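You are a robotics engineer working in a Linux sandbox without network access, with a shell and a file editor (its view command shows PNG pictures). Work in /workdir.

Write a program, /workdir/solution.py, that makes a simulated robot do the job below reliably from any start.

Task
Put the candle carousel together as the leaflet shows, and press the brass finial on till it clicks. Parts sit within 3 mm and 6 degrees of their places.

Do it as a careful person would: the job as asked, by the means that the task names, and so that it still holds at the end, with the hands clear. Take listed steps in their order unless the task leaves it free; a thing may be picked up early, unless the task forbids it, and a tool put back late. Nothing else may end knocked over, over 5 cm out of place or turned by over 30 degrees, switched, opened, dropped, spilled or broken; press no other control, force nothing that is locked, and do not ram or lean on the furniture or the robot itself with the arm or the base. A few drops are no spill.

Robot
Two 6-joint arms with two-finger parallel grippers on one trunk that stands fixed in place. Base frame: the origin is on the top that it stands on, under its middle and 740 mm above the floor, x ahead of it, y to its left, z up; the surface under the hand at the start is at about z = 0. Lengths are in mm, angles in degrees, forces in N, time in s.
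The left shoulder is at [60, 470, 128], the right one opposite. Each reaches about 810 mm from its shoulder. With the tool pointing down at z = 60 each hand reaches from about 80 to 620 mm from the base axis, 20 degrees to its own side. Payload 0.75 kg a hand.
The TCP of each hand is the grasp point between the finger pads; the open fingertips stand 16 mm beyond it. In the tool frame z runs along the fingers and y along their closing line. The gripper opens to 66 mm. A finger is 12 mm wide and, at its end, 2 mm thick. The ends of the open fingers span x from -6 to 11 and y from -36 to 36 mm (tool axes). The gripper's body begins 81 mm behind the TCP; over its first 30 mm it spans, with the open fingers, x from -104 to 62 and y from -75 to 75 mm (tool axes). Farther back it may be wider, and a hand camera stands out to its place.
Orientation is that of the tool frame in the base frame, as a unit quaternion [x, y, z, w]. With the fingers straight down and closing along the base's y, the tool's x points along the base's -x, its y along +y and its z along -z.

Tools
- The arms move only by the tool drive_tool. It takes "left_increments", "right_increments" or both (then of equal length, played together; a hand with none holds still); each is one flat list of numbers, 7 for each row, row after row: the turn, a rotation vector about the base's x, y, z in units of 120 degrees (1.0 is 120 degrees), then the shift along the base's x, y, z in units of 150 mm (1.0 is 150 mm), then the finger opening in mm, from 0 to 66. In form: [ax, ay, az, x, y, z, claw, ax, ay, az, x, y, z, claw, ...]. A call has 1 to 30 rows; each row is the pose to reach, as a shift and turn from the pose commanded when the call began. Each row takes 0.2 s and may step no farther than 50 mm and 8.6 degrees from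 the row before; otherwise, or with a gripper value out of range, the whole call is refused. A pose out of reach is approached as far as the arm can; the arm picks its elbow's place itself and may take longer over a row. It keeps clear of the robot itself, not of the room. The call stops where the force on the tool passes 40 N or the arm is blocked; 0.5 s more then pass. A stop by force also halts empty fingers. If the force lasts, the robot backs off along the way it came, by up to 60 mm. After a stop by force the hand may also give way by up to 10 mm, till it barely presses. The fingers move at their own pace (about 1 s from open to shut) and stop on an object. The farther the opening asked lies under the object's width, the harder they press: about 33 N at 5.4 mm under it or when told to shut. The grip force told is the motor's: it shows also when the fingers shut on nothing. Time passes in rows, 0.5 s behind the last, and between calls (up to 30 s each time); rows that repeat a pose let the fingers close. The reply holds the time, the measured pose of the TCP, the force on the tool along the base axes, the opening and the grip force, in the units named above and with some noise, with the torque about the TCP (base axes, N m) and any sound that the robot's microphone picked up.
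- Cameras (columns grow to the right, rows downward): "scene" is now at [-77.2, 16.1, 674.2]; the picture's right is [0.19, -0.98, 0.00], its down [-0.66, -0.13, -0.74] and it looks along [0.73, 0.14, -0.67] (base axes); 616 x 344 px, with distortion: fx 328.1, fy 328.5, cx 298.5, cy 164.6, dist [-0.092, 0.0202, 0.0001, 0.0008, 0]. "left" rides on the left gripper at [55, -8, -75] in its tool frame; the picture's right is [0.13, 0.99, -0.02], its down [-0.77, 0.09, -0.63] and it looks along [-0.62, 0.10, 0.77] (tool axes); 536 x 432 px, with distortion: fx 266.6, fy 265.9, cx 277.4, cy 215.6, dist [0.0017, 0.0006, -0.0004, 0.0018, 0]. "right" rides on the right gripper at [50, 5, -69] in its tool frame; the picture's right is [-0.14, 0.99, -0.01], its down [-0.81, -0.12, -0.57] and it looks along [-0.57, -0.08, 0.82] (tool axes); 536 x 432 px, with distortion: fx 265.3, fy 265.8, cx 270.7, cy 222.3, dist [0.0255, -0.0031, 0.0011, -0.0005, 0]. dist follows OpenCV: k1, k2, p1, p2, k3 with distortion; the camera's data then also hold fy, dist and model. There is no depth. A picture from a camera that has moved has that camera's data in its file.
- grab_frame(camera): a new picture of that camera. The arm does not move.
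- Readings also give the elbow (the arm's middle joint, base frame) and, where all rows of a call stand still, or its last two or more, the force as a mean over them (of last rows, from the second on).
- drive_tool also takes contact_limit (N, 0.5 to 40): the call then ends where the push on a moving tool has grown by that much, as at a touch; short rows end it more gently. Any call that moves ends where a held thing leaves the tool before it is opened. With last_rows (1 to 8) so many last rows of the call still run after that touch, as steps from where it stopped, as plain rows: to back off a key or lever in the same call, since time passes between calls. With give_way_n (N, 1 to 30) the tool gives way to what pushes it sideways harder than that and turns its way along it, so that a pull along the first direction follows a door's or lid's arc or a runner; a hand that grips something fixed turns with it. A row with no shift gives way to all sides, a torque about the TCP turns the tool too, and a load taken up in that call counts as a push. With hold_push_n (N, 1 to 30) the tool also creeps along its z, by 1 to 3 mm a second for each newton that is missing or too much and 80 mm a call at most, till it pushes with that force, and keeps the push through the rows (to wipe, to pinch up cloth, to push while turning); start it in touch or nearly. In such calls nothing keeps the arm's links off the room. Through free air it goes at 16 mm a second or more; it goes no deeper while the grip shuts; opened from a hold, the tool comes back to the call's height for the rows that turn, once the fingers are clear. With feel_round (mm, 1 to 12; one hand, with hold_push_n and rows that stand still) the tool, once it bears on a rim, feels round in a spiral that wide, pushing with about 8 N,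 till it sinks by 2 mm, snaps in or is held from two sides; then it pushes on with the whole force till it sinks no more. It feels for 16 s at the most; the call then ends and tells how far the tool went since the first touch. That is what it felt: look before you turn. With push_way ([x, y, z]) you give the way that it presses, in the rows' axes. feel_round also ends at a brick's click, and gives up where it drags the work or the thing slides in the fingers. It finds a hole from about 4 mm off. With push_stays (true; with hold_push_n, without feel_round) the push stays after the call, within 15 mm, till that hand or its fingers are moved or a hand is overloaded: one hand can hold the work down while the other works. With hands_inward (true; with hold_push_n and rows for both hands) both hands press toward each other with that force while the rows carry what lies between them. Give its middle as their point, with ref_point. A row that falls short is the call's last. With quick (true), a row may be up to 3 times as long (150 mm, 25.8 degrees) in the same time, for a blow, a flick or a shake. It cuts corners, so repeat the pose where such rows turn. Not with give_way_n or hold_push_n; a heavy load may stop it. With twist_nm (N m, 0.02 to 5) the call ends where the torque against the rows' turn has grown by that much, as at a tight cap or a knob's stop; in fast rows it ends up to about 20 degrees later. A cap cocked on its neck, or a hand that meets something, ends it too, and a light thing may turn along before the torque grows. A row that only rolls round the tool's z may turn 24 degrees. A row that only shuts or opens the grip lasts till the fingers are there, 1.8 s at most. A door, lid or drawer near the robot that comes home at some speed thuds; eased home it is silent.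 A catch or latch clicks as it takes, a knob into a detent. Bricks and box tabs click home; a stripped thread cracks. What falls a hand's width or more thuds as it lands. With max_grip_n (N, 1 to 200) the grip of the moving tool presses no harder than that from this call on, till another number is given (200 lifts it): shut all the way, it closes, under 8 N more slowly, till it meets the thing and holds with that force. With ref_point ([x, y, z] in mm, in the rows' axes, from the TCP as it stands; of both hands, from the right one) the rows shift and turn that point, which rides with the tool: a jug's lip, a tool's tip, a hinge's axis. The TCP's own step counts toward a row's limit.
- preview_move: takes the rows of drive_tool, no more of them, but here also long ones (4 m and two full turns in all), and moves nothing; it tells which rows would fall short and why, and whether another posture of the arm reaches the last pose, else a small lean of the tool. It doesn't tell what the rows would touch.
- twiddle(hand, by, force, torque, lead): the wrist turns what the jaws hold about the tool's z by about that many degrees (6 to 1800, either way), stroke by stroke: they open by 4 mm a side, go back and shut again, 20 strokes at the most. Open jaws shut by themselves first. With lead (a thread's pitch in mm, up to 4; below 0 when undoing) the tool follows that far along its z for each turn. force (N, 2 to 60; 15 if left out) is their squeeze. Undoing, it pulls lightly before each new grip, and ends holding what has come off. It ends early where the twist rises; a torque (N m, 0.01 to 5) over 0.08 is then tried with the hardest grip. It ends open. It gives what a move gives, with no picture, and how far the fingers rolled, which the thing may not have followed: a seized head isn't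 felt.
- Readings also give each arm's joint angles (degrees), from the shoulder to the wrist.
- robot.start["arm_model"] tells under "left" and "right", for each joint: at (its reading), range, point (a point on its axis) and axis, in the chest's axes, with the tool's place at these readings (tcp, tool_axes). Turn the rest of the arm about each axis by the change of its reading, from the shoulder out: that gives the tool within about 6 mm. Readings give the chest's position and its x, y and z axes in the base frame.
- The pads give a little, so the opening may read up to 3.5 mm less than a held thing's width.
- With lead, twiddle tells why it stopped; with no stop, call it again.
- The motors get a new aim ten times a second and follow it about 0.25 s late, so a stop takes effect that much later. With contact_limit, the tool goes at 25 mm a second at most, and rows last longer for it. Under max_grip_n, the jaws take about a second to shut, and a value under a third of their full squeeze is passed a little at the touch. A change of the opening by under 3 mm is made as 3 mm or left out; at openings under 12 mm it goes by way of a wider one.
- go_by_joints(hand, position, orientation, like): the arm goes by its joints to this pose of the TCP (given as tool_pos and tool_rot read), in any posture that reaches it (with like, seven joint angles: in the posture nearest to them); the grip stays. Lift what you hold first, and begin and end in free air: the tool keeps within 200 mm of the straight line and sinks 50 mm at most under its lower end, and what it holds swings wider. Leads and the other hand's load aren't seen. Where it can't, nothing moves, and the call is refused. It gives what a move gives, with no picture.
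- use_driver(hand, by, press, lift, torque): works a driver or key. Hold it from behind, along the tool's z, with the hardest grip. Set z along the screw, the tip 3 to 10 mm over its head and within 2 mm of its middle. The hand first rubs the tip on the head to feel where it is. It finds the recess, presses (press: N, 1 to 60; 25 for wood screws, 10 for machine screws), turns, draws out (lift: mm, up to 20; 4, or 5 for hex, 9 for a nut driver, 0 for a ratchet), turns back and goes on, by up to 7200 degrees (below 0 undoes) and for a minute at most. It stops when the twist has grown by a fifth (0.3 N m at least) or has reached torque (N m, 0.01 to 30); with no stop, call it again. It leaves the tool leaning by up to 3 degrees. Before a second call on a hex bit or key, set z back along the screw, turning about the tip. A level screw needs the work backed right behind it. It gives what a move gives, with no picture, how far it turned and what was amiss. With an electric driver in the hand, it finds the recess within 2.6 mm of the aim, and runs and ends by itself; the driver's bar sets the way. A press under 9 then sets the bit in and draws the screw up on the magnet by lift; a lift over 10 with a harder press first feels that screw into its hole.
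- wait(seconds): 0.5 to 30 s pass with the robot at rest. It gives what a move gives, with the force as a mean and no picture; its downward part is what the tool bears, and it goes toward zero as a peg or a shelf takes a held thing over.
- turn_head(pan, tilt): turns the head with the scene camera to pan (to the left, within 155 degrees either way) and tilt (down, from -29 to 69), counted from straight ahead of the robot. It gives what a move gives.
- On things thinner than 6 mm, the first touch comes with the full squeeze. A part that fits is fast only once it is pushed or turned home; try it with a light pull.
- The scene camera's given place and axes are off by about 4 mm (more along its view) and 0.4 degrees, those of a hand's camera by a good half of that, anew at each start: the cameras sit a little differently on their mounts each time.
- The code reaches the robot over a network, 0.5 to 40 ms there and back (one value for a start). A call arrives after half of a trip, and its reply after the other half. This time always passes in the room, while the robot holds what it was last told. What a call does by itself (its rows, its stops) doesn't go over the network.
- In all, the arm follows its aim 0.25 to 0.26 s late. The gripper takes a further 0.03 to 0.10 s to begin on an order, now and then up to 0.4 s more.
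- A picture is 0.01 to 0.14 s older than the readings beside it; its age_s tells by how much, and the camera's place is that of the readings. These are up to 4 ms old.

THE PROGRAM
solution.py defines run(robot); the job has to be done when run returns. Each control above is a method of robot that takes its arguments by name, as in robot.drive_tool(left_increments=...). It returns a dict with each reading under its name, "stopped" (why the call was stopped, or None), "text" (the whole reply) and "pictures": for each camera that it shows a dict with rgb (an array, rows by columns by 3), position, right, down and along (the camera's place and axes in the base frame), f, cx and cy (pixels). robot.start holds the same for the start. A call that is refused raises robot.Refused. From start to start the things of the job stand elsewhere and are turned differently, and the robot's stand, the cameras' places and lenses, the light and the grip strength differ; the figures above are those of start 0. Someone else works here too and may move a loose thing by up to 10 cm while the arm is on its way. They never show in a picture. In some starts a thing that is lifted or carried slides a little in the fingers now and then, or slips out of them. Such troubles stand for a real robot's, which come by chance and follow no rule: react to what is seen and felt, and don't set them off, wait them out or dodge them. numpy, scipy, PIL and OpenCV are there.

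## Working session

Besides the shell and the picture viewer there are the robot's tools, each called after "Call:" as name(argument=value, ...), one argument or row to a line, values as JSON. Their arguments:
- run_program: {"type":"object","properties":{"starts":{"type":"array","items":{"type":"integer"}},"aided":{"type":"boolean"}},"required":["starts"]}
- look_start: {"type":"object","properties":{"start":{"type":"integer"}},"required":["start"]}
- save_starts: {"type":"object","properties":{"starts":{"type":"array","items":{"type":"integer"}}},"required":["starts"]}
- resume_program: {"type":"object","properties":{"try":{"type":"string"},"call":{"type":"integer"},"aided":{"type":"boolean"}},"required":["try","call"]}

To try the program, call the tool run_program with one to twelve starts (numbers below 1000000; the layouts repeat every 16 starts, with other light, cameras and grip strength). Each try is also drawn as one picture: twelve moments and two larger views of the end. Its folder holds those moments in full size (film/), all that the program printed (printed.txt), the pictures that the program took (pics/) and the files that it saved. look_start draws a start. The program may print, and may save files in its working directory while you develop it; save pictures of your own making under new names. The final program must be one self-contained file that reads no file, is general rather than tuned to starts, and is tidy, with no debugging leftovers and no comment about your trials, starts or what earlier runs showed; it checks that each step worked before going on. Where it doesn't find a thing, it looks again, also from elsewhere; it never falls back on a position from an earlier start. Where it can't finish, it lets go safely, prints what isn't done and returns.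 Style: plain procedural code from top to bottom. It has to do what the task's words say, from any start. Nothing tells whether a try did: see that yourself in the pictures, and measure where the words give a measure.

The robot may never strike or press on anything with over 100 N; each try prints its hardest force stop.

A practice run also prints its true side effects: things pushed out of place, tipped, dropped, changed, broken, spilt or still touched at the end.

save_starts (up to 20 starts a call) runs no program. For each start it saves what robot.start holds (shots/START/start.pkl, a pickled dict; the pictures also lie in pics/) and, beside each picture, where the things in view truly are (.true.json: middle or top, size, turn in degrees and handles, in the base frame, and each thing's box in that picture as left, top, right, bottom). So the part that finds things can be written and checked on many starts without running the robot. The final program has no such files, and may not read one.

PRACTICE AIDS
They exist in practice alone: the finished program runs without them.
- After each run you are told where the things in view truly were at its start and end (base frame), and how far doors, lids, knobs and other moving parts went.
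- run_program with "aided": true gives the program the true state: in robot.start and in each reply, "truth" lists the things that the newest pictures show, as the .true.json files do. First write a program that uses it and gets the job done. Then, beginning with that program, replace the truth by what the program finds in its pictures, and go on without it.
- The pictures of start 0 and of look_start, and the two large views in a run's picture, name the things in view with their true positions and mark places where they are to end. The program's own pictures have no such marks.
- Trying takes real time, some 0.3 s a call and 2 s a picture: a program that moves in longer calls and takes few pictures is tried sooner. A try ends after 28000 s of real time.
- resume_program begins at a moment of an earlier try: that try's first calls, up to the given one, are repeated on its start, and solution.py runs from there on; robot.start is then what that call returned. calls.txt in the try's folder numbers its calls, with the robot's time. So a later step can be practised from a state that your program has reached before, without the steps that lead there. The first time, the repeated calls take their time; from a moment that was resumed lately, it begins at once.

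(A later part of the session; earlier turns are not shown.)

```bash
cd /workdir && cat dev/src/80_looking* dev/src/85_plans*
```

```text
# ---------------------------------------------------------------- looking

def take_view(world, arm):
    """A new picture from a hand's camera, or from the head's if no arm is given."""
    camera = arm.name if arm else "scene"
    view = new_view(world, world.robot.grab_frame(camera=camera)["pictures"][camera], arm)
    if arm and arm.gap > 65 and not arm.fingers.known:
        arm.fingers.known = track(world, arm.fingers, [view], 0.5)
    return view


def track(world, thing, views, least=0.33):
    """Refines a thing's pose from the views, if it shows in them about where it is thought to be."""
    match = fit(world, thing, views)
    found = match.quality * match.count / (match.count + 8) > least
    before = place_of(thing)  # DEV
    if found:
        adopt(world, match)
    note("track", thing.name, found, match.quality, match.count, untwist(inverse(before) @ place_of(thing)) / errors(1, 1))  # DEV
    return found


def viewpoint(world, room, arm, points, wants, distance, liking, screen=None):
    """The posture from which an arm's camera sees most of what is wanted, and how well it sees each point.

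    liking rates places for the camera; the screen is more balls that will be in the way."""
    random, count = world.random, 5000
    targets = points[random.choice(len(points), count, p=wants / wants.sum())]
    tools = pointing(heading(targets - SHOULDERS[arm.name]) + random.uniform(-70, 70, count),
                     random.uniform(-10, 75, count), random.normal(0, 60, count))
    sights = unit(random.uniform((-0.4, -0.4, 1), (0.4, 0.3, 1), (count, 3))) * random.uniform(1, 1.6, (count, 1)) * distance
    tools[:, :3, 3] = targets - (tools @ arm.camera.pose @ shift(sights))[:, :3, 3]
    joints = joints_for(arm, tools, 1)
    joints = np.vstack([posture(arm), joints[(leeway(joints) > 6) & (tools[:, 2, 3] > room.floor + ROOMY + 10)]])
    cameras = tool_at(arm, joints) @ arm.camera.pose
    local = apply(inverse(cameras), points)
    pixels = project(arm.lens, local)
    seen = read_at(clear_of(arm.lens, carried(inverse(arm.camera.pose), bulk_of(arm, visible_hand))), pixels)
    seen *= in_picture(arm.lens, pixels) * np.minimum(1, distance / norm(local, axis=2)) ** 3
    likes = liking(cameras[:, :3, 3]) * (1 - abs(joints - joints[0]).max(1) / 900) * np.where(np.arange(len(joints)), 1, 1.15)
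    batches = np.array_split(np.argsort(-likes * (seen @ wants)), len(joints) // 200 + 1)
    best = Record(merit=0)
    for i in islice((i for batch in batches for i in batch[clearance(room, arm, joints[batch], bulk_of(arm)) >= ROOMY - 1]), 40):
        eye = cameras[i, :3, 3]
        if likes[i] * seen[i] @ wants > best.merit:
            seen[i] *= ~behind_things(world, eye, points + 3 * unit(eye - points), [a.load for a in world.arms])
            if screen is not None:
                seen[i] *= ~behind_balls(screen - [*eye, 0], points - eye)
            best = max(best, Record(merit=likes[i] * seen[i] @ wants, joints=joints[i], seen=seen[i]), key=lambda view: view.merit)
    return best


def look_over(world, spots, wants, count):
    """Pictures from the head and from so many places of the hands, which show the spots as much as each is wanted."""
    for arm in world.arms:
        park(world, arm)
    views, eyes = [take_view(world, None)], [0 * Z]
    floor = max([0] + [part.shape.corners[:, 2].max() for part in world.parts if not part.known])

    def liking(places):
        return np.tanh(norm(places[:, None] - eyes, axis=2).min(1) / 110) * np.exp(-((places[:, 2] - 250) / 150) ** 2)

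    for _ in range(count):
        room, options = surroundings(world, floor=floor), []
        for arm in world.arms:
            room.company = [posture(partner(world, arm))]
            options.append(viewpoint(world, room, arm, spots, wants, 280, liking))
        best = int(options[1].merit > options[0].merit)
        if options[best].merit > 0:
            travel(world, world.arms[best], options[best].joints, floor)
            views.append(take_view(world, world.arms[best]))
            eyes.append(place_of(views[-1])[:3, 3])
            wants = wants * (1 - 0.75 * options[best].seen)
            for body in world.bodies[:3]:
                if body.known:
                    track(world, body, views[-1:], 0.38)
    return views


def calibrate(world):
    """Finds the furniture from the head, then learns each arm's errors from how its camera sees the base."""
    base = world.bodies[0]
    for arm in world.arms:
        park(world, arm)
    take_readings(world, world.robot.turn_head(pan=world.random.uniform(-3, 3), tilt=50))
    scene = take_view(world, None)
    if not all([find(world, name, [scene], 0.6) for name in ("base", "leaflet")]):
        raise Trouble("the base or the leaflet was not found")
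    find_table_edges(world, scene)
    for arm in world.arms:
        rim, eyes = apply(place_of(base), spokes(24) * 100 + Z * 30), [0 * Z]
        for _ in range(3):
            view = viewpoint(world, surroundings(world, floor=180), arm, rim, np.ones(len(rim)), 270, lambda places: np.tanh(
                norm(places[:, None] - eyes, axis=2).min(1) / 120))
            if not view.merit:
                raise Trouble("the base is out of sight")
            travel(world, arm, view.joints, 180)
            if not track(world, base, [take_view(world, arm)], 0.42):
                raise Trouble("the base is not where it was seen")
            eyes.append(place_of(arm.camera)[:3, 3])
        park(world, arm)
    if not track(world, base, [take_view(world, None)], 0.33):
        raise Trouble("the base has moved")


def still_there(world, body, views):
    """False only if the views show the thing's place well, and not the thing."""
    match = fit(world, body, best_views(world, body, views))
    note("still", body.name, match.quality, match.count)  # DEV
    if match.quality > 0.33:
        adopt(world, match)
    return match.count < 60 or match.quality > (0.36 if body.name == "base" else 0.16 if body.seat else 0.27)


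def find_base_again(world, views):
    """The base has been moved, with all that is on it."""
    base, riders = world.bodies[0], fitted(world)
    before = base.pose
    for body in (base, *riders):
        body.known = False
    found = find(world, "base", views, 0.8)
    quarters = round(heading((inverse(base.pose) @ before)[:3, 0]) / 90)
    put(world, base, world.table, base.pose @ turn(Z, 90 * quarters) if found else before, (3, 3, 0), (0, 0, 2))
    for body in (base, *riders):
        body.known = True
    if not (found and track(world, base, best_views(world, base, views))):
        raise Trouble("the base was not found")


def skew_in(seat, part):
    """How far a part is turned from the nearest way in which it fits its seat."""
    return wrap(heading((inverse(seat_pose(seat)) @ place_of(part))[:3, 0]), {"vane": 360, "cross": 90}.get(part.name, 1e-6))


def height_over(seat, part):
    return (inverse(seat_pose(seat)) @ place_of(part))[2, 3]


def centre_in(world, seat, part, height=0.0, doubt=0.3):
    """Takes a part to be on its seat's axis, but for the play that it has there; a vane hangs in its play."""
    yaw = heading((inverse(seat_pose(seat)) @ place_of(part))[:3, 0]) - skew_in(seat, part)
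    lean = 2 if part.name in ("hub", "vane") else 1
    put(world, part, seat.carrier, seat.pose @ shift(Z * height) @ turn(Z, yaw) @ turn(Y, 3 * (part.name == "vane")),
        (0.3, 0.3, doubt), (lean, lean, 3))


def settle(world, part, views):
    """Counts a part as fitted if it is all the way down in one of its seats; the finial must have clicked."""
    for seat in free_seats(world, part.name, HOMES):
        off = inverse(seat_pose(seat)) @ place_of(part)
        if norm(off[:3, 3]) < 15: note("settle", part.name, off[:3, 3], angle(off[:3, 2], Z), skew_in(seat, part))  # DEV
        if ((seat.carrier.name == "base" or seat.carrier.seat) and norm(off[:3, 3]) < 6
                and angle(off[:3, 2], Z) < 9 and abs(skew_in(seat, part)) < 14):
            centre_in(world, seat, part, off[2, 3], 2)
            track(world, part, views, 0.25)
            note("settled", height_over(seat, part))  # DEV
            if height_over(seat, part) < 1.8 and (part.name != "finial" or world.clicked):
                part.seat = seat


def examine(world, part, views):
    """Finds which way round a loose part is, and whether it is in its place after all."""
    if part.name == "hub":
        find_face(world, part, views)
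    if part.name in ("spindle", "hub"):
        find_spin(world, part, views)
    settle(world, part, views)


def likely_places(world):
    """Where missing parts were last seen, or else the free seats in their racks."""
    missing = [part for part in world.parts if not part.known]
    return ([middle_of(part) * [1, 1, 0] for part in missing if part.setbacks]
            + [seat_pose(seat)[:3, 3] for part in missing if not part.setbacks for seat in free_seats(world, part.name, RACKS)])


def survey(world, count, hints=()):
    """Looks the table over, above all round the hints; checks what is known, and searches for the rest."""
    spots = np.array(list(product(range(250, 800, 35), range(-600, 601, 35), [20.0])))
    spots = spots[room_on_table(world, spots) > 0]
    wants = np.where(spots[:, 0] > 330, 1, 0.3) + sum(8 * np.exp(-(norm(spots - hint, axis=1) / 130) ** 2) for hint in hints)
    tops = [middle_of(part) + Z * (np.ptp(part.shape.corners[:, 2]) / 2 + 3) for part in fitted(world)]
    unsettle(world)
    views = look_over(world, np.vstack([spots, *tops]), np.r_[wants, [15] * len(tops)], count)
    dump(world, "survey", views)  # DEV
    if not still_there(world, world.bodies[0], views):
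        find_base_again(world, views)
    track_rotors(world, views, 180)
    for body in world.bodies[1:]:
        if body.known and body.name != "leaflet" and body.parent.name != "hand" and not still_there(world, body, views):
            forget(world, body)
    for name in ("pillar tray", "vane tray"):
        find(world, name, views, 0.6)
    for least in (0.9, 0.85, 0.8):
        for name in ("spindle", "cross", "hub", "toadstool", "tree", "candle", "pillar", "vane", "finial"):
            find(world, name, views, least)
            for part in loose(world, name):
                examine(world, part, best_views(world, part, views))
    snapshot(world, "survey", views)  # DEV


def unsettle(world):
    """Allows that the base has been pushed a little, and that the parts on it have moved within their play."""
    loosen(world, world.bodies[0], (1.5, 1.5, 0), (0, 0, 1))
    for part in fitted(world):
        centre_in(world, part.seat, part)


def find_face(world, hub, views):
    """Only the holes for the vanes tell the loose hub's top from its bottom."""
    def contrast(pose):
        T = place_of(hub.parent) @ pose
        facing = [unexplained(world, view) for view in views if angle(place_of(view)[:3, 3] - T[:3, 3], T[:3, 2]) < 70]
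        return np.ptp(hollowness(hub.shape, T @ turn(Z, range(0, 60, 3)), facing)) if facing else 0.15

    note("face", hub.pose[2, 2], contrast(hub.pose), contrast(hub.pose @ turned_over(hub.shape)))  # DEV
    put(world, hub, hub.parent, max(hub.pose, hub.pose @ turned_over(hub.shape), key=contrast), 1, 2)


def find_spin(world, rotor, views, most=180):
    """Turns the base, the spindle or the hub to where the views show its holes and the parts that stand in them."""
    parts, spins = fitted(world), wrap(np.arange(0, 2 * most, 2), 2 * most)
    riders = [part for part in parts if part.parent is rotor and part.seat.pose[:2, 3].any()]
    for part in parts:
        part.known = False
    leftovers = [unexplained(world, view) for view in views]
    for part in parts:
        part.known = True
    poses = place_of(rotor) @ turn(Z, spins)
    scores = sum((resemblance(part.shape, poses @ part.pose, leftovers, 3) for part in riders),
                 0.4 * np.maximum(0, hollowness(rotor.shape, poses, leftovers)) - abs(spins) / 1e4)
    note("spin", rotor.name, spins[scores.argmax()], scores.max(), scores[0])  # DEV
    if scores.max() > 1.3 * scores[0] + 0.05 + 0.01 * len(riders):
        rotor.pose = rotor.pose @ turn(Z, spins[scores.argmax()])
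        loosen(world, rotor, 0.3, (0, 0, 3))
        track(world, rotor, views)


def track_rotors(world, views, most):
    """Follows turns of up to so many degrees of the base, and of the spindle and the hub with what rides on them."""
    find_spin(world, world.bodies[0], best_views(world, world.bodies[0], views), most)
    for rotor in fitted(world, "spindle", "hub"):
        track(world, rotor, best_views(world, rotor, views))
        find_spin(world, rotor, best_views(world, rotor, views), most)
        for part in fitted(world, "vane") if rotor.name == "hub" else fitted(world, "toadstool", "tree"):
            track(world, part, best_views(world, part, views))


def track_carousel(world, views):
    """Finds the base and what turns on it anew, after they may have been touched."""
    unsettle(world)
    if not still_there(world, world.bodies[0], views):
        raise Trouble("the base is not where it was")
    track_rotors(world, views, 30)


def track_load(world, arm, views):
    """Finds how the held part lies in the fingers; it may have slid, come square to the pads, or swung about them."""
    part, held = arm.load, arm.load.pose
    sides = held[:3, FLAT_SIDES[part.name]].T if part.name in FLAT_SIDES else [unit(Y - held[:3, 2] * held[1, 2])]
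    squarings = [unit(np.cross(side, Y) * side[1]) * np.arccos(min(1, abs(side[1]))) for side in sides if abs(side[1]) > 0.4]

    def quality(trial):
        squaring, swing, mm = trial
        put(world, part, arm.hand, shift(PAD) @ turn(Y, swing) @ twist([0, 0, 0, *squaring]) @ shift(-PAD) @ held)
        loosen(world, part, mm, 2 * mm, apply(place_of(arm.hand), PAD))
        match = fit(world, part, views)
        return match.quality * match.count / (match.count + 8) - 0.01 * mm - abs(swing) / 1000

    trials = [(squaring * share, 0, mm) for squaring in squarings or [0 * Z]
              for share in np.linspace(0, 1, int(norm(squaring) / DEG / 8) + 1) for mm in (1.5, 5)]
    best = max(trials, key=quality)
    if quality(best) < 0.45:
        quality(max([best, *product(squarings, range(-90, 91, 12), [5])], key=quality))
    if track(world, part, views, 0.36):
        return True
    put(world, part, arm.hand, held, 2, 4)
    return False


def watch(world, arm, postures, points, distance):
    """Brings the other hand's camera to where it sees the points from the side, clear of the arm's postures."""
    open_hand(world, partner(world, arm))
    room, tool = surroundings(world), tool_at(arm, postures[-1])
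    room.company = [posture(arm), *postures]
    middle = points.mean(0)
    own = unit(middle - apply(tool, arm.camera.pose[:3, 3]))

    def liking(places):
        sights = unit(middle - places)
        return (0.2 + norm(np.cross(sights, own), axis=1)) * np.exp(-((sights[:, 2] + 0.55) / 0.6) ** 2)
< truncated lines 292-341 >
...  ease = np.minimum(leeway(low), leeway(high))
    costs = 4 * np.exp(-ease / 3) + (low[..., 3] / 130) ** 2 + (abs(high - low).max(-1) / 30) ** 2
    costs = np.where(ease > 1, costs, np.inf)
    low, high = (np.where((costs[0] <= costs[1])[..., None], *joints) for joints in (low, high))
    costs = costs.min(0)
    for joints in (low, high):
        valid = np.isfinite(costs)
        bulk = arm_balls(arm, joints[valid], hand_balls(min(66, opening)))
        free = gaps(room, bulk, 14)
        crowding = (bulk[..., 3] / 8 * (np.exp(-free / 4) - np.exp(-14 / 4))).sum(1)
        costs[valid] += np.where(free.min(1) > 0, crowding, np.inf)
    return costs, low


def best_stations(world, room, arm, name, pose, tools, lift):
    """For each grip, the best of the part's like turns to stand at: its cost, the part's pose and the posture."""
    poses = pose @ turn(Z, HOLDS[name][1])
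    costs, joints = stations(room, arm, poses[:, None] @ tools, width_of(world, name) + 12, lift)
    best = costs.argmin(0), np.arange(len(tools))
    return Record(costs=costs[best], poses=poses[best[0]], joints=joints[best])


def free_seats(world, name, table):
    """The seats in which, as far as is known, nothing stands."""
    taken = np.array([-1000 * Z] + [place_of(part)[:3, 3] for part in world.parts
                                    if (part.seat if table is HOMES else part.known and part.parent.name != "hand")])
    free = [seat for seat in seats(world, name, table) if norm(taken - seat_pose(seat)[:3, 3], axis=1).min() > 4]
    if name == "spindle":  # its two holes are to lie side by side before the arm that brings the figures
        for seat in free:
            seat.pose = seat.pose @ turn(Z, 90 + heading(apply(inverse(seat_pose(seat)), SHOULDERS["left"])))
    return free


def gate_over(room, arm, joints, seat, bulk):
    """The way from the open to just above a seat, if there is one."""
    hover = joints_for(arm, shift(Z * (seat.depth + 12)) @ tool_at(arm, joints), bend_of(joints))
    gate = way_out(room, arm, hover, bulk)
    return gate if gate.tightest > 1 and gate.free > 12 else None


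def proper_picks(world, arm, parts):
    """Picks whose grip also serves in a free seat."""
    name = parts[0].name
    held, homes, room = grips(world, name), free_seats(world, name, HOMES), surroundings(world)
    goals = [best_stations(world, room, arm, name, seat_pose(seat), held.tools, seat.depth + 12) for seat in homes]
    for part in parts:
        pick = best_stations(world, surroundings(world, [part]), arm, name, place_of(part), held.tools, 25)
        whim = part.setbacks * 2 * world.random.uniform(0.5, 1.5, len(held.tools))
        for seat, goal in zip(homes, goals):
            costs = pick.costs + held.costs + goal.costs + whim
            for i in np.argsort(costs)[:4]:
                yield Record(cost=costs[i], part=part, arm=arm, joints=pick.joints[i], seat=seat, goal=goal.joints[i],
                             grip=inverse(place_of(part)) @ pick.poses[i] @ held.tools[i])


def rough_picks(world, arm, parts):
    """Picks that serve only to lay a part down in a better way; the fingers may close on it askew."""
    random, count = world.random, 80000
    for part in parts:
        poses, spots = place_of(part) @ turn(Z, random.choice(HOLDS[part.name][1], count)), spots_of(world, part.name)
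        spots = spots[0] + np.outer(random.uniform(-0.3, 1, count), spots[-1] - spots[0])
        course, tilt, roll, rise = random.uniform((-90, 0, -110, 0), (90, 75, 110, 3), (count, 4)).T
        tools = (shift((poses @ shift(spots))[:, :3, 3] + np.outer(rise, Z))
                 @ pointing(course + heading(middle_of(part) - SHOULDERS[arm.name]), tilt, roll) @ shift(-PAD))
        closing = abs(inverse(poses) @ tools)[:, :3, 1]
        skews = np.arcsin(closing[:, 0 if part.name in FLAT_SIDES else 2]) / DEG
        if part.name in FLAT_SIDES:
            skews = np.hypot(0.8 * skews, 0.6 * np.arccos(closing[:, FLAT_SIDES[part.name]].max(1)) / DEG)
        usable = np.nonzero((skews < 55) & (leeway(joints_for(arm, tools, 1)) > 1))[0]
        usable = usable[np.argsort(skews[usable] * random.random(len(usable)))[:2500]]
        costs, joints = stations(surroundings(world, [part]), arm, tools[usable], width_of(world, part.name) + 18, 20)
        costs += (skews[usable] / 13) ** 2 + part.setbacks * 2 * random.uniform(0.5, 1.5, len(costs))
        for i in np.argsort(costs)[:60]:
            yield Record(cost=costs[i], part=part, arm=arm, joints=joints[i], seat=None,
                         grip=inverse(place_of(part)) @ tools[usable[i]])


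def plan_pick(world, name):
    """Chooses a part, an arm, a grip, how wide to open the fingers and the way in. Parts that can hardly be reached go first."""
    def options(picks, parts):
        return sorted((pick for arm in world.arms for pick in picks(world, arm, parts) if np.isfinite(pick.cost)),
                      key=lambda pick: pick.cost)

    def first_open(picks):
        for pick in picks:
            loaded = np.vstack([hand_balls(width_of(world, name)), carried(inverse(pick.grip), part_balls(pick.part))])
            if pick.seat and not gate_over(surroundings(world, [pick.part]), pick.arm, pick.goal, pick.seat, loaded + [0, 0, 0, 1]):
                continue
            for spare, needed in ((26, 2.3), (18, 1), (12, 1), (26, 0), (18, 0), (12, 0)):
                pick.opening = min(66, width_of(world, name) + spare)
                hand = hand_balls(pick.opening)
                pick.gate = way_out(room, pick.arm, pick.joints, hand)
                if min(pick.gate.tightest, *clearance(room, pick.arm, pick.joints[None], hand)) > needed and pick.gate.free > 12:
                    return pick

    room, parts = surroundings(world), loose(world, name)
    proper = options(proper_picks, parts)
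    remote = [part for part in parts if not any(pick.part is part for pick in proper)
              and min(norm(middle_of(part) - shoulder) for shoulder in SHOULDERS.values()) > 660]
    if pick := first_open(options(rough_picks, remote) + proper) or first_open(options(rough_picks, parts)):
        return pick
    for part in parts:
        part.setbacks += 1
        forget(world, part)
    raise Trouble(f"no grip reaches the {name}")


def resting_places(world, arm):
    """Free spots on the table, as seats without depth. Where the grip lets the part only lean there, it is left to tip over."""
    part, random, count = arm.load, world.random, 40000
    leans = np.maximum(0, random.uniform(-40, 130, count))
    poses = (shift(random.uniform((250, -560, 0), (680, 560, 0), (count, 3))) @ turn(Z, random.uniform(0, 360, count))
             @ turn(X, leans) @ turn(Z, random.uniform(0, 360, count)) @ RESTS[part.name][0]
             @ turn(Z, random.choice(HOLDS[part.name][1], count)))
    poses[:, 2, 3] = -(poses[:, 2, :3] @ part.shape.corners.T).min(1)
    tools = place_of(world.table) @ poses @ inverse(part.pose)
    usable = (leeway(joints_for(arm, tools, 1)) > 4) & ((apply(tools, GRIPPER[:, :3])[..., 2] - GRIPPER[:, 3]).min(1) > 0)
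    poses, leans = poses[usable], leans[usable]
    points = apply(poses, some(part.shape.skin, 20))
    free = surroundings(world).coarse.query(apply(place_of(world.table), points), distance_upper_bound=60)[0].min(1)
    usable = np.nonzero(np.minimum(free, room_on_table(world, points).min(1) - 40) > 25 + leans / 4)[0]
    return [Record(carrier=world.table, pose=poses[i], depth=0, lean=leans[i]) for i in usable[np.argsort(leans[usable])[:400]]]


def plan_place(world, arm):
    """Chooses where the held part goes: home if the grip allows it, else to a place from which another grip does."""
    part, room, homes = arm.load, surroundings(world), free_seats(world, arm.load.name, HOMES)

    def reachable(places):
        for seat in places:
            goal = best_stations(world, room, arm, part.name, seat_pose(seat), inverse(part.pose)[None], seat.depth + 12)
            seat.cost, seat.joints, seat.pose = goal.costs[0], goal.joints[0], inverse(place_of(seat.carrier)) @ goal.poses[0]
        return [seat for seat in places if np.isfinite(seat.cost)]

    def first_open(options):
        for seat in sorted(options, key=lambda seat: seat.cost):
            seat.gate = gate_over(room, arm, seat.joints, seat, bulk_of(arm))
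            if seat.gate:
                return seat

    if part.misses < 3 and (seat := first_open(reachable(homes))):
        return seat
    held = grips(world, part.name)
    finals = [held.costs + np.min([best_stations(world, room, other, part.name, seat_pose(seat), held.tools, seat.depth + 12).costs
                                   for seat in homes], 0, initial=30) for other in world.arms]
    options = sorted(reachable(resting_places(world, arm)), key=lambda seat: seat.cost + seat.lean / 2)[:120]
    for seat in options:
        regrips = [best_stations(world, room, other, part.name, seat_pose(seat), held.tools[best], 25).costs + costs[best]
                   for other, costs in zip(world.arms, finals) for best in [np.argsort(costs)[:12]]]
        seat.cost += seat.lean / 2 + np.min(regrips, initial=60)
    if seat := first_open(options):
        return seat
    raise Trouble(f"there is no place for the {part.name}")


def plan_sweep(world, teams, opening, riders, motion):
    """Chooses a team of arms, each with one of its tool poses, to lead the riders through most of a motion of the first."""
    room, fixed, hand = surroundings(world), surroundings(world, riders), hand_balls(opening)

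    def best_way(arm, tools, sweep):
        costs, joints = stations(room, arm, tools, opening, 20)
        valid = np.isfinite(costs)
        costs[valid] += stations(fixed, arm, sweep[-1] @ tools[valid], opening, 20)[0]
        for i in np.argsort(costs)[:np.isfinite(costs).sum()]:
            path = joints_for(arm, sweep @ tools[i], bend_of(joints[i]))
            if leeway(path).min() > 1 and abs(np.diff(path, axis=0)).max() < 14:
                gate = way_out(room, arm, joints[i], hand)
                if min(gate.tightest, clearance(fixed, arm, path, hand).min()) > 1:
                    return Record(cost=costs[i], arm=arm, tool=tools[i], path=path, gate=gate)

    pivot, eased, plans = shift(place_of(riders[0])[:3, 3]), np.sin(np.linspace(0, 90, 29) * DEG) ** 2, []
    for share, team in product((1, 0.8, 0.65, 0.5, 0.35, 0.2), teams):
        sweep = pivot @ twist(np.outer(share * eased, motion)) @ inverse(pivot)
        ways = [best_way(arm, tools, sweep) for arm, tools in team]
        if all(ways):
            plans.append(Record(cost=sum(way.cost + 3 / share for way in ways), ways=ways, sweep=sweep, opening=opening,
                                body=riders[0]))
    if not plans:
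        raise Trouble(f"the arms cannot move the {riders[0].name}")
    return min(plans, key=lambda plan: plan.cost)


def plan_base_move(world, way, degrees):
    """Both hands take opposite cups, candles or pillars from outside, so that the pads face along the rim."""
    base, teams = world.bodies[0], []
    course, tilt = np.array(list(product(range(160, 201, 5), range(18, 67, 4)))).T

    def tools_at(post, filling, bare, filled):
        heights = filled if any(norm(part.seat.pose[:3, 3] - post) < 1 for part in fitted(world, filling)) else bare
        spots = [shift(post + Z * height * world.size) @ pointing(course + heading(post), tilt) @ shift(depth * Z - PAD)
                 for height, depth in heights]
        return place_of(base) @ np.reshape(spots, (-1, 4, 4))

    for filling, bare, filled in (("candle", [(9.5, 0), (11, 0)], [(28, 7), (38, 7)]), ("pillar", [], [(30, 7), (64, 7)])):
        posts = [seat.pose[:3, 3] for seat in seats(world, filling, HOMES)]
        teams += [[(arm, tools_at(posts[k - 2 * i], filling, bare, filled)) for i, arm in enumerate(world.arms)] for k in range(4)]
    return plan_sweep(world, teams, 34, [base, *fitted(world)], np.r_[way, 0, 0, np.clip(degrees + 4 * np.sign(degrees), -70, 70) * DEG])


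def plan_hub_turn(world, degrees):
    """One hand goes astride a vane with open fingers; some of its way is lost in the play."""
    held, vanes = grips(world, "vane").tools, fitted(world, "vane")
    spots = shift(apply(held, PAD))
    tools = np.vstack([place_of(vane) @ (spots @ shift(Z * 2) @ turn(Z, skew) @ inverse(spots) @ held)[spots[:, 0, 3] < 35]
                       for vane in vanes for skew in (0, -15, 15, -30, 30)])
    return plan_sweep(world, [[(arm, tools)] for arm in world.arms], 26, fitted(world, "hub") + vanes,
                      np.r_[0, 0, 0, 0, 0, (degrees + 10 * np.sign(degrees)) * DEG])


def way_to_better_place(world):
    """The free straight way that brings the base nearest to both arms, and how far it is from them before and after."""
    base = world.bodies[0]
    centre, room = place_of(base)[:3, 3], surroundings(world, [base, *fitted(world)])
    ways = np.array(list(product(range(-200, 41, 5), range(-120, 121, 5), [0.0])))
    free = room.fine.query(centre + 5 * Z + np.linspace(0 * ways, ways, 8))[0]
    ways = ways[free.min(0) >= min(base.shape.corners[:, 0].max() + 18, free[0, 0])]
    before, after = (np.max([norm((spots - shoulder)[..., :2], axis=-1) for shoulder in SHOULDERS.values()], 0)
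                     for spots in (centre, centre + ways))
    best = (np.maximum(after, 590) + 0.1 * norm(ways, axis=1)).argmin()
    return ways[best], before, after[best]


def turn_toward(world, arm, name, within):
    """The least turn of the carousel that brings a free seat so near to the side which the arm reaches best."""
    centre = place_of(world.bodies[0])[:3, 3]
    turns = [wrap(heading(SHOULDERS[arm.name] + 60 * X - centre) - heading(seat_pose(seat)[:3, 3] - place_of(seat.carrier)[:3, 3]))
             for seat in free_seats(world, name, HOMES)]
    least = min(turns, key=abs)
    return least - np.clip(least, -within, within)


def plan_preparation(world, name):
    """The move of the base or of the hub, if any, that is needed to bring a seat for that part within easy reach."""
    _, arm = min(((norm(middle_of(part) - SHOULDERS[arm.name]), arm) for part in loose(world, name) for arm in world.arms),
                 key=lambda pair: pair[0])
    held, room, degrees = grips(world, name), surroundings(world), 0
    if name in ("toadstool", "tree", "pillar", "candle") and not any(
            (best_stations(world, room, arm, name, seat_pose(seat), held.tools, seat.depth + 12).costs + held.costs).min() < 4
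            for seat in free_seats(world, name, HOMES)):
        degrees = turn_toward(world, arm, name, 90 if name == "pillar" else 40)
    way, before, after = way_to_better_place(world)
    if degrees or before > max(680, after + 25):
        return plan_base_move(world, way, degrees)
    if name == "vane" and fitted(world, "vane") and turn_toward(world, arm, name, 25):
        return plan_hub_turn(world, turn_toward(world, arm, name, 0))
```

```bash
cd /workdir && tail -12 dev/src/80_looking.py; head -48 dev/src/85_plans.py; cat dev/src/25_parts.py
```

```text
    own = unit(middle - apply(tool, arm.camera.pose[:3, 3]))

    def liking(places):
        sights = unit(middle - places)
        return (0.2 + norm(np.cross(sights, own), axis=1)) * np.exp(-((sights[:, 2] + 0.55) / 0.6) ** 2)

    view = viewpoint(world, room, partner(world, arm), points, np.ones(len(points)), distance, liking, carried(tool, visible_hand(arm.gap)))
    if not view.merit:
        raise Trouble("the other hand finds no place to watch from")
    travel(world, partner(world, arm), view.joints)


# ---------------------------------------------------------------- planning how to take a part and where to put it

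# For each part: its width between the pads, the turns that leave it alike, and the spots (x, z) to take it by, the best first.
ROUND = range(0, 360, 10)
HOLDS = {"spindle": (9.6, (0, 180), ((0, 70), (0, 100))), "toadstool": (27.8, ROUND, ((0, 38.6),)),
         "tree": (26, ROUND, ((0, 22), (0, 37))), "pillar": (17.6, ROUND, ((0, 64.5), (0, 113))),
         "candle": (14.1, ROUND, ((0, 42), (0, 56))), "cross": (22, (0, 90, 180, 270), ((30, 5), (46, 5))),
         "hub": (53, ROUND, ((0, 10),)), "vane": (11.4, (0,), ((14, 6.5), (28, 6.5), (42, 6.5))),
         "finial": (21.4, ROUND, ((0, 25.6),))}
FLAT_SIDES = {"vane": [1, 2], "cross": [1]}  # their own axes along which the parts that aren't round get clamped
PAD = np.array([3, 0, 8.5])  # the spot between the fingers that holds a part, in the tool's frame


def width_of(world, name):
    return HOLDS[name][0] * world.size


def spots_of(world, name):
    return np.insert(HOLDS[name][2], 1, 0, 1) * world.size


def room_in_hand(world, name, tools):
    """How far a part stays from all of the hand but the pads, for tool poses in the part's frame."""
    hand = hand_balls(width_of(world, name))
    hand = carried(tools, hand[hand[:, 2] < -20])
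    return (cKDTree(world.shapes[name].skin).query(hand[..., :3], distance_upper_bound=50)[0] - hand[..., 3]).min(1)


def grips(world, name):
    """The proper ways to hold a part: the tool's poses in the part's frame, and what speaks against each."""
    spots = spots_of(world, name)
    courses = range(0, 180, 15) if name == "spindle" else (0,) if HOLDS[name][1] is ROUND else (0, 180)
    spot, course, tilt, roll = np.array(list(product(range(len(spots)), courses, range(0, 130, 6), (0, 180)))).T
    tools = shift(spots[spot]) @ pointing(course, tilt, roll) @ shift(-PAD)
    free = room_in_hand(world, name, tools)
    costs = 0.5 * spot + 0.6 * (roll > 0) + (np.maximum(0, tilt - 40) / 25) ** 2 + np.exp(-free / 2)
    return Record(tools=tools[free > 0.5], costs=costs[free > 0.5])


def stations(room, arm, tools, opening, lift):
    """How awkward it is to stand at each of the tool poses and to rise from there, and the postures for it."""
    low, high = (np.stack([joints_for(arm, shift(Z * z) @ tools, bend) for bend in (1, -1)]) for z in (0, lift))
    ease = np.minimum(leeway(low), leeway(high))
    costs = 4 * np.exp(-ease / 3) + (low[..., 3] / 130) ** 2 + (abs(high - low).max(-1) / 30) ** 2
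    costs = np.where(ease > 1, costs, np.inf)
    low, high = (np.where((costs[0] <= costs[1])[..., None], *joints) for joints in (low, high))
    costs = costs.min(0)
    for joints in (low, high):
# ---------------------------------------------------------------- the things of the job, at their nominal size

def base_shape():
    cup = [(12.9, 24), (12.9, 26.2), (9.5, 28.2), (9.5, 37.1), (10.5, 39.2)]
    return shape(lathe([(102, 0), (105, 3), (105, 11), (101.9, 11.2), (101.9, 24)], WALNUT),
                 lathe([(11.9, 24), (11.9, 26.2)], BRASS), lathe([(4, 26.2), (4, 40), (2.7, 44.1)], GREY),
                 *(lathe(cup, BRASS, at) for at in spokes(4) * 86.1),
                 *(hole(8.27, at + Z * 39.2) for at in spokes(4) * 86.1),
                 *(hole(5.38, at + Z * 24) for at in spokes(4, 0.5) * 66.55))


def spindle_shape():
    return shape(lathe([(47, 0), (47, 11.6)], WHITE), lathe([(10.8, 11.6), (10.8, 21.7), (4.8, 29.7)], WOOD),
                 lathe([(4.8, 29.7), (4.8, 124), (3.35, 124), (3.35, 150.5), (1.5, 152)], BRASS),
                 hole(4.3, X * 30.5 + Z * 11.6), hole(4.3, Z * 11.6 - X * 30.5), hole(4.2, 0 * Z, -Z))


def toadstool_shape():
    return shape(lathe([(3.45, 0), (4.05, 1), (4.05, 9.4), (9.2, 9.4), (9.2, 15), (7.3, 37)], WHITE),
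                 lathe([(13.9, 37), (13.9, 40.2), (12.6, 43.7), (8.9, 49.2), (1.3, 53)], ORANGE))


def tree_shape():
    return shape(lathe([(3.3, 0), (4, 1), (4, 9.5), (8, 9.5), (8, 12.6), (4.1, 13.8), (4.1, 19.5)], WOOD),
                 lathe([(13, 19.5), (13, 22.4), (8.2, 35.6), (10.5, 35.6), (5.2, 49.7), (7.5, 49.7), (0.7, 70)], GREEN))


def pillar_shape():
    half = [(3.7, 0), (5, 1.8), (5, 12), (8.95, 12), (8.95, 20.1), (7, 23), (8.45, 27.7), (6.6, 35.7)]
    return shape(lathe([*half, (8.7, 64.5), *((r, 129 - z) for r, z in half[::-1])], WOOD))


def candle_shape():
    return shape(lathe([(6, 0), (7.05, 1.2), (7.05, 63.1), (3.1, 70.5)], RED))


def cross_shape():
    end = [(75.7, -11), (79, -7.7), (79, 7.7), (75.7, 11)]
    return shape(*(prism(end + [(-x, -y) for x, y in end], 0, 7.7, RED, turn(Z, a)) for a in (0, 90)),
                 *(hole(radius, at + Z * z, facing) for z, facing in ((0, -Z), (7.7, Z))
                   for radius, at in zip((6.2, 5.8, 5.8, 5.8, 5.8), (0 * Z, *spokes(4) * 66.55))))


def hub_shape():
    return shape(lathe([(26.5, 0), (26.5, 15.7)], RED), hole(3.7, Z * 15.7), hole(3.7, 0 * Z, -Z),
                 *(square_hole(3.37, turn(Z, a) @ shift([17.7, 0, 15.7])) for a in range(0, 360, 60)))


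def vane_shape():
    side = [(52.5, 7.7), (73.9, 23.1), (82, 24.2), (94, 23), (99.7, 15.5)]
    return shape(box((-4.3, 53.9), (-5.72, 5.72), (0, 11.55), WOOD), box((-2.84, 2.84), (-2.84, 2.84), (-14.1, 0), WOOD),
                 prism([(x, -y) for x, y in side] + side[::-1], -1.16, 1.16, WOOD, shift(Z * 5.6) @ turn(X, 29.2)))


def finial_shape():
    return shape(lathe([(9.3, 0), (9.3, 8.3), (5.9, 15.2), (9.3, 19.4), (10.7, 25.6), (9.35, 31.2), (5.3, 35.2),
                        (1, 37.2)], BRASS), hole(4, 0 * Z, -Z))


def tray_shape(xs, ys, *fittings):
    rims = [box(span, ys, (8.3, 12), WOOD) for span in ((xs[0], xs[0] + 4), (xs[1] - 4, xs[1]))]
    rims += [box(xs, span, (8.3, 12), WOOD) for span in ((ys[0], ys[0] + 4), (ys[1] - 4, ys[1]))]
    return shape(box(xs, ys, (0, 8), WOOD), *rims, *fittings, pitch=4)


def pillar_tray_shape():
    return tray_shape((-34, 269), (-39.3, 219.5), *(box((x - 12, x + 12), (-26, 206), (8.3, 21), WOOD) for x in (0, 65)),
                      *(box((130, 250), (y - 3.8, y + 3.8), (8.3, 18), WOOD) for y in (122, 182)))


def vane_tray_shape():
    return tray_shape((-129.5, 171.5), (-91.7, 165),
                      *(box((x + a, x + b), (-83.5, 83.5), (8.3, 25.8), WOOD)
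                        for x in (0, 145) for a, b in ((-10, 10), (-51.7, -44.2))),
                      *(box((x - 12, x + 12), (123, 147), (8.3, 18), WOOD) for x in (-95, -30)))


def leaflet_shape():
    return shape(box((-189, 0), (-211, 211), (0, 2), WHITE), box((-3, 0), (-211, 211), (2, 300), WHITE, turn(Y, -30)),
                 *(prism([(-182, 2), (-4, 2), (-126, 211)], -1, 1, WHITE, shift(Y * y) @ turn(X, 90))
                   for y in (-125, 125)), pitch=10)


def fingers_shape():
    """The outline of the wide open fingers, as the hand's own camera sees it."""
    pieces, facing = [], unit([0.6, 0, -0.8])
    for side in (1, -1):
        a, b, c, d, e = corners = np.array([(-21.49, 38.58, -40), (-1.26, 32.87, 15.61), (8.61, 32.87, 15.61),
                                            (8.61, 35.1, 15.61), (14.66, 48.78, -15)]) * [1, side, 1]
        edges = [line(*ends, facing, facing, outward, CREASE, GREY)
                 for ends, outward in (((a, b), -Y * side), ((b, c), -Y * side), ((d, e), X))]
        pieces.append((np.vstack(edges), [((corners + corners.mean(0)) / 2, GREY)]))
    return shape(*pieces)


SHAPES = {"base": base_shape, "pillar tray": pillar_tray_shape, "vane tray": vane_tray_shape, "leaflet": leaflet_shape,
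          "spindle": spindle_shape, "toadstool": toadstool_shape, "tree": tree_shape, "pillar": pillar_shape,
          "candle": candle_shape, "cross": cross_shape, "hub": hub_shape, "vane": vane_shape, "finial": finial_shape,
          "fingers": fingers_shape}
FIXED_SIZE = ("leaflet", "fingers")
FURNITURE = ("base", "pillar tray", "vane tray", "leaflet")
STEPS = (("spindle", 1), ("tree", 1), ("toadstool", 1), ("pillar", 4), ("candle", 4), ("cross", 1), ("hub", 1),
         ("vane", 6), ("finial", 1))

# The ways in which things can rest; parts are laid down in the first.
RESTS = {name: turn(Y, tilts) for name, tilts in (
    ("spindle", (0, 107)), ("toadstool", (81, 0, 152)), ("tree", (100, 0)), ("pillar", (90, 0)), ("candle", (90, 0)),
    ("hub", (0, 90)), ("finial", (87, 0)), *((name, (0,)) for name in ("cross", *FURNITURE)))}
RESTS["vane"] = turn(Y, (10, 0, -15, 0, 0, -6)) @ turn(X, (-29, 0, -20, 165, 134, -72))

# Where each part belongs: what carries it, its poses there, and how far it slides in.
CUPS = spokes(4) * 86.1 + Z * 26.2
FIGURE_HOLES = ("spindle", shift([(30.5, 0, 2.2), (-30.5, 0, 2.2)]), 9.4)
HOMES = {"spindle": ("base", shift([Z * 26.2]), 17.9), "toadstool": FIGURE_HOLES, "tree": FIGURE_HOLES,
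         "pillar": ("base", shift(spokes(4, 0.5) * 66.55 + Z * 12), 12),
         "candle": ("base", shift(CUPS), 13),
         "cross": ("base", shift([Z * 129]) @ turn(Z, 45), 49.2), "hub": ("spindle", shift([Z * 124]), 28),
         "vane": ("hub", turn(Z, range(0, 360, 60)) @ shift([17.7, 0, 15.7]), 14.1),
         "finial": ("spindle", shift([Z * 140]), 12)}
FIGURE_BLOCKS = ("vane tray", shift([(-95, 135, 8.6), (-30, 135, 8.6)]), 9.4)
RACKS = {"toadstool": FIGURE_BLOCKS, "tree": FIGURE_BLOCKS,
         "pillar": ("pillar tray", shift([(0, 60 * k, 9) for k in range(4)]), 12),
         "candle": ("pillar tray", shift([(65, 60 * k, 8) for k in range(4)]), 13),
         "vane": ("vane tray", shift([(x, 62 * k, 26) for x in (0, 145) for k in (-1, 0, 1)]) @ turn(Z, 180), 14.1)}
```

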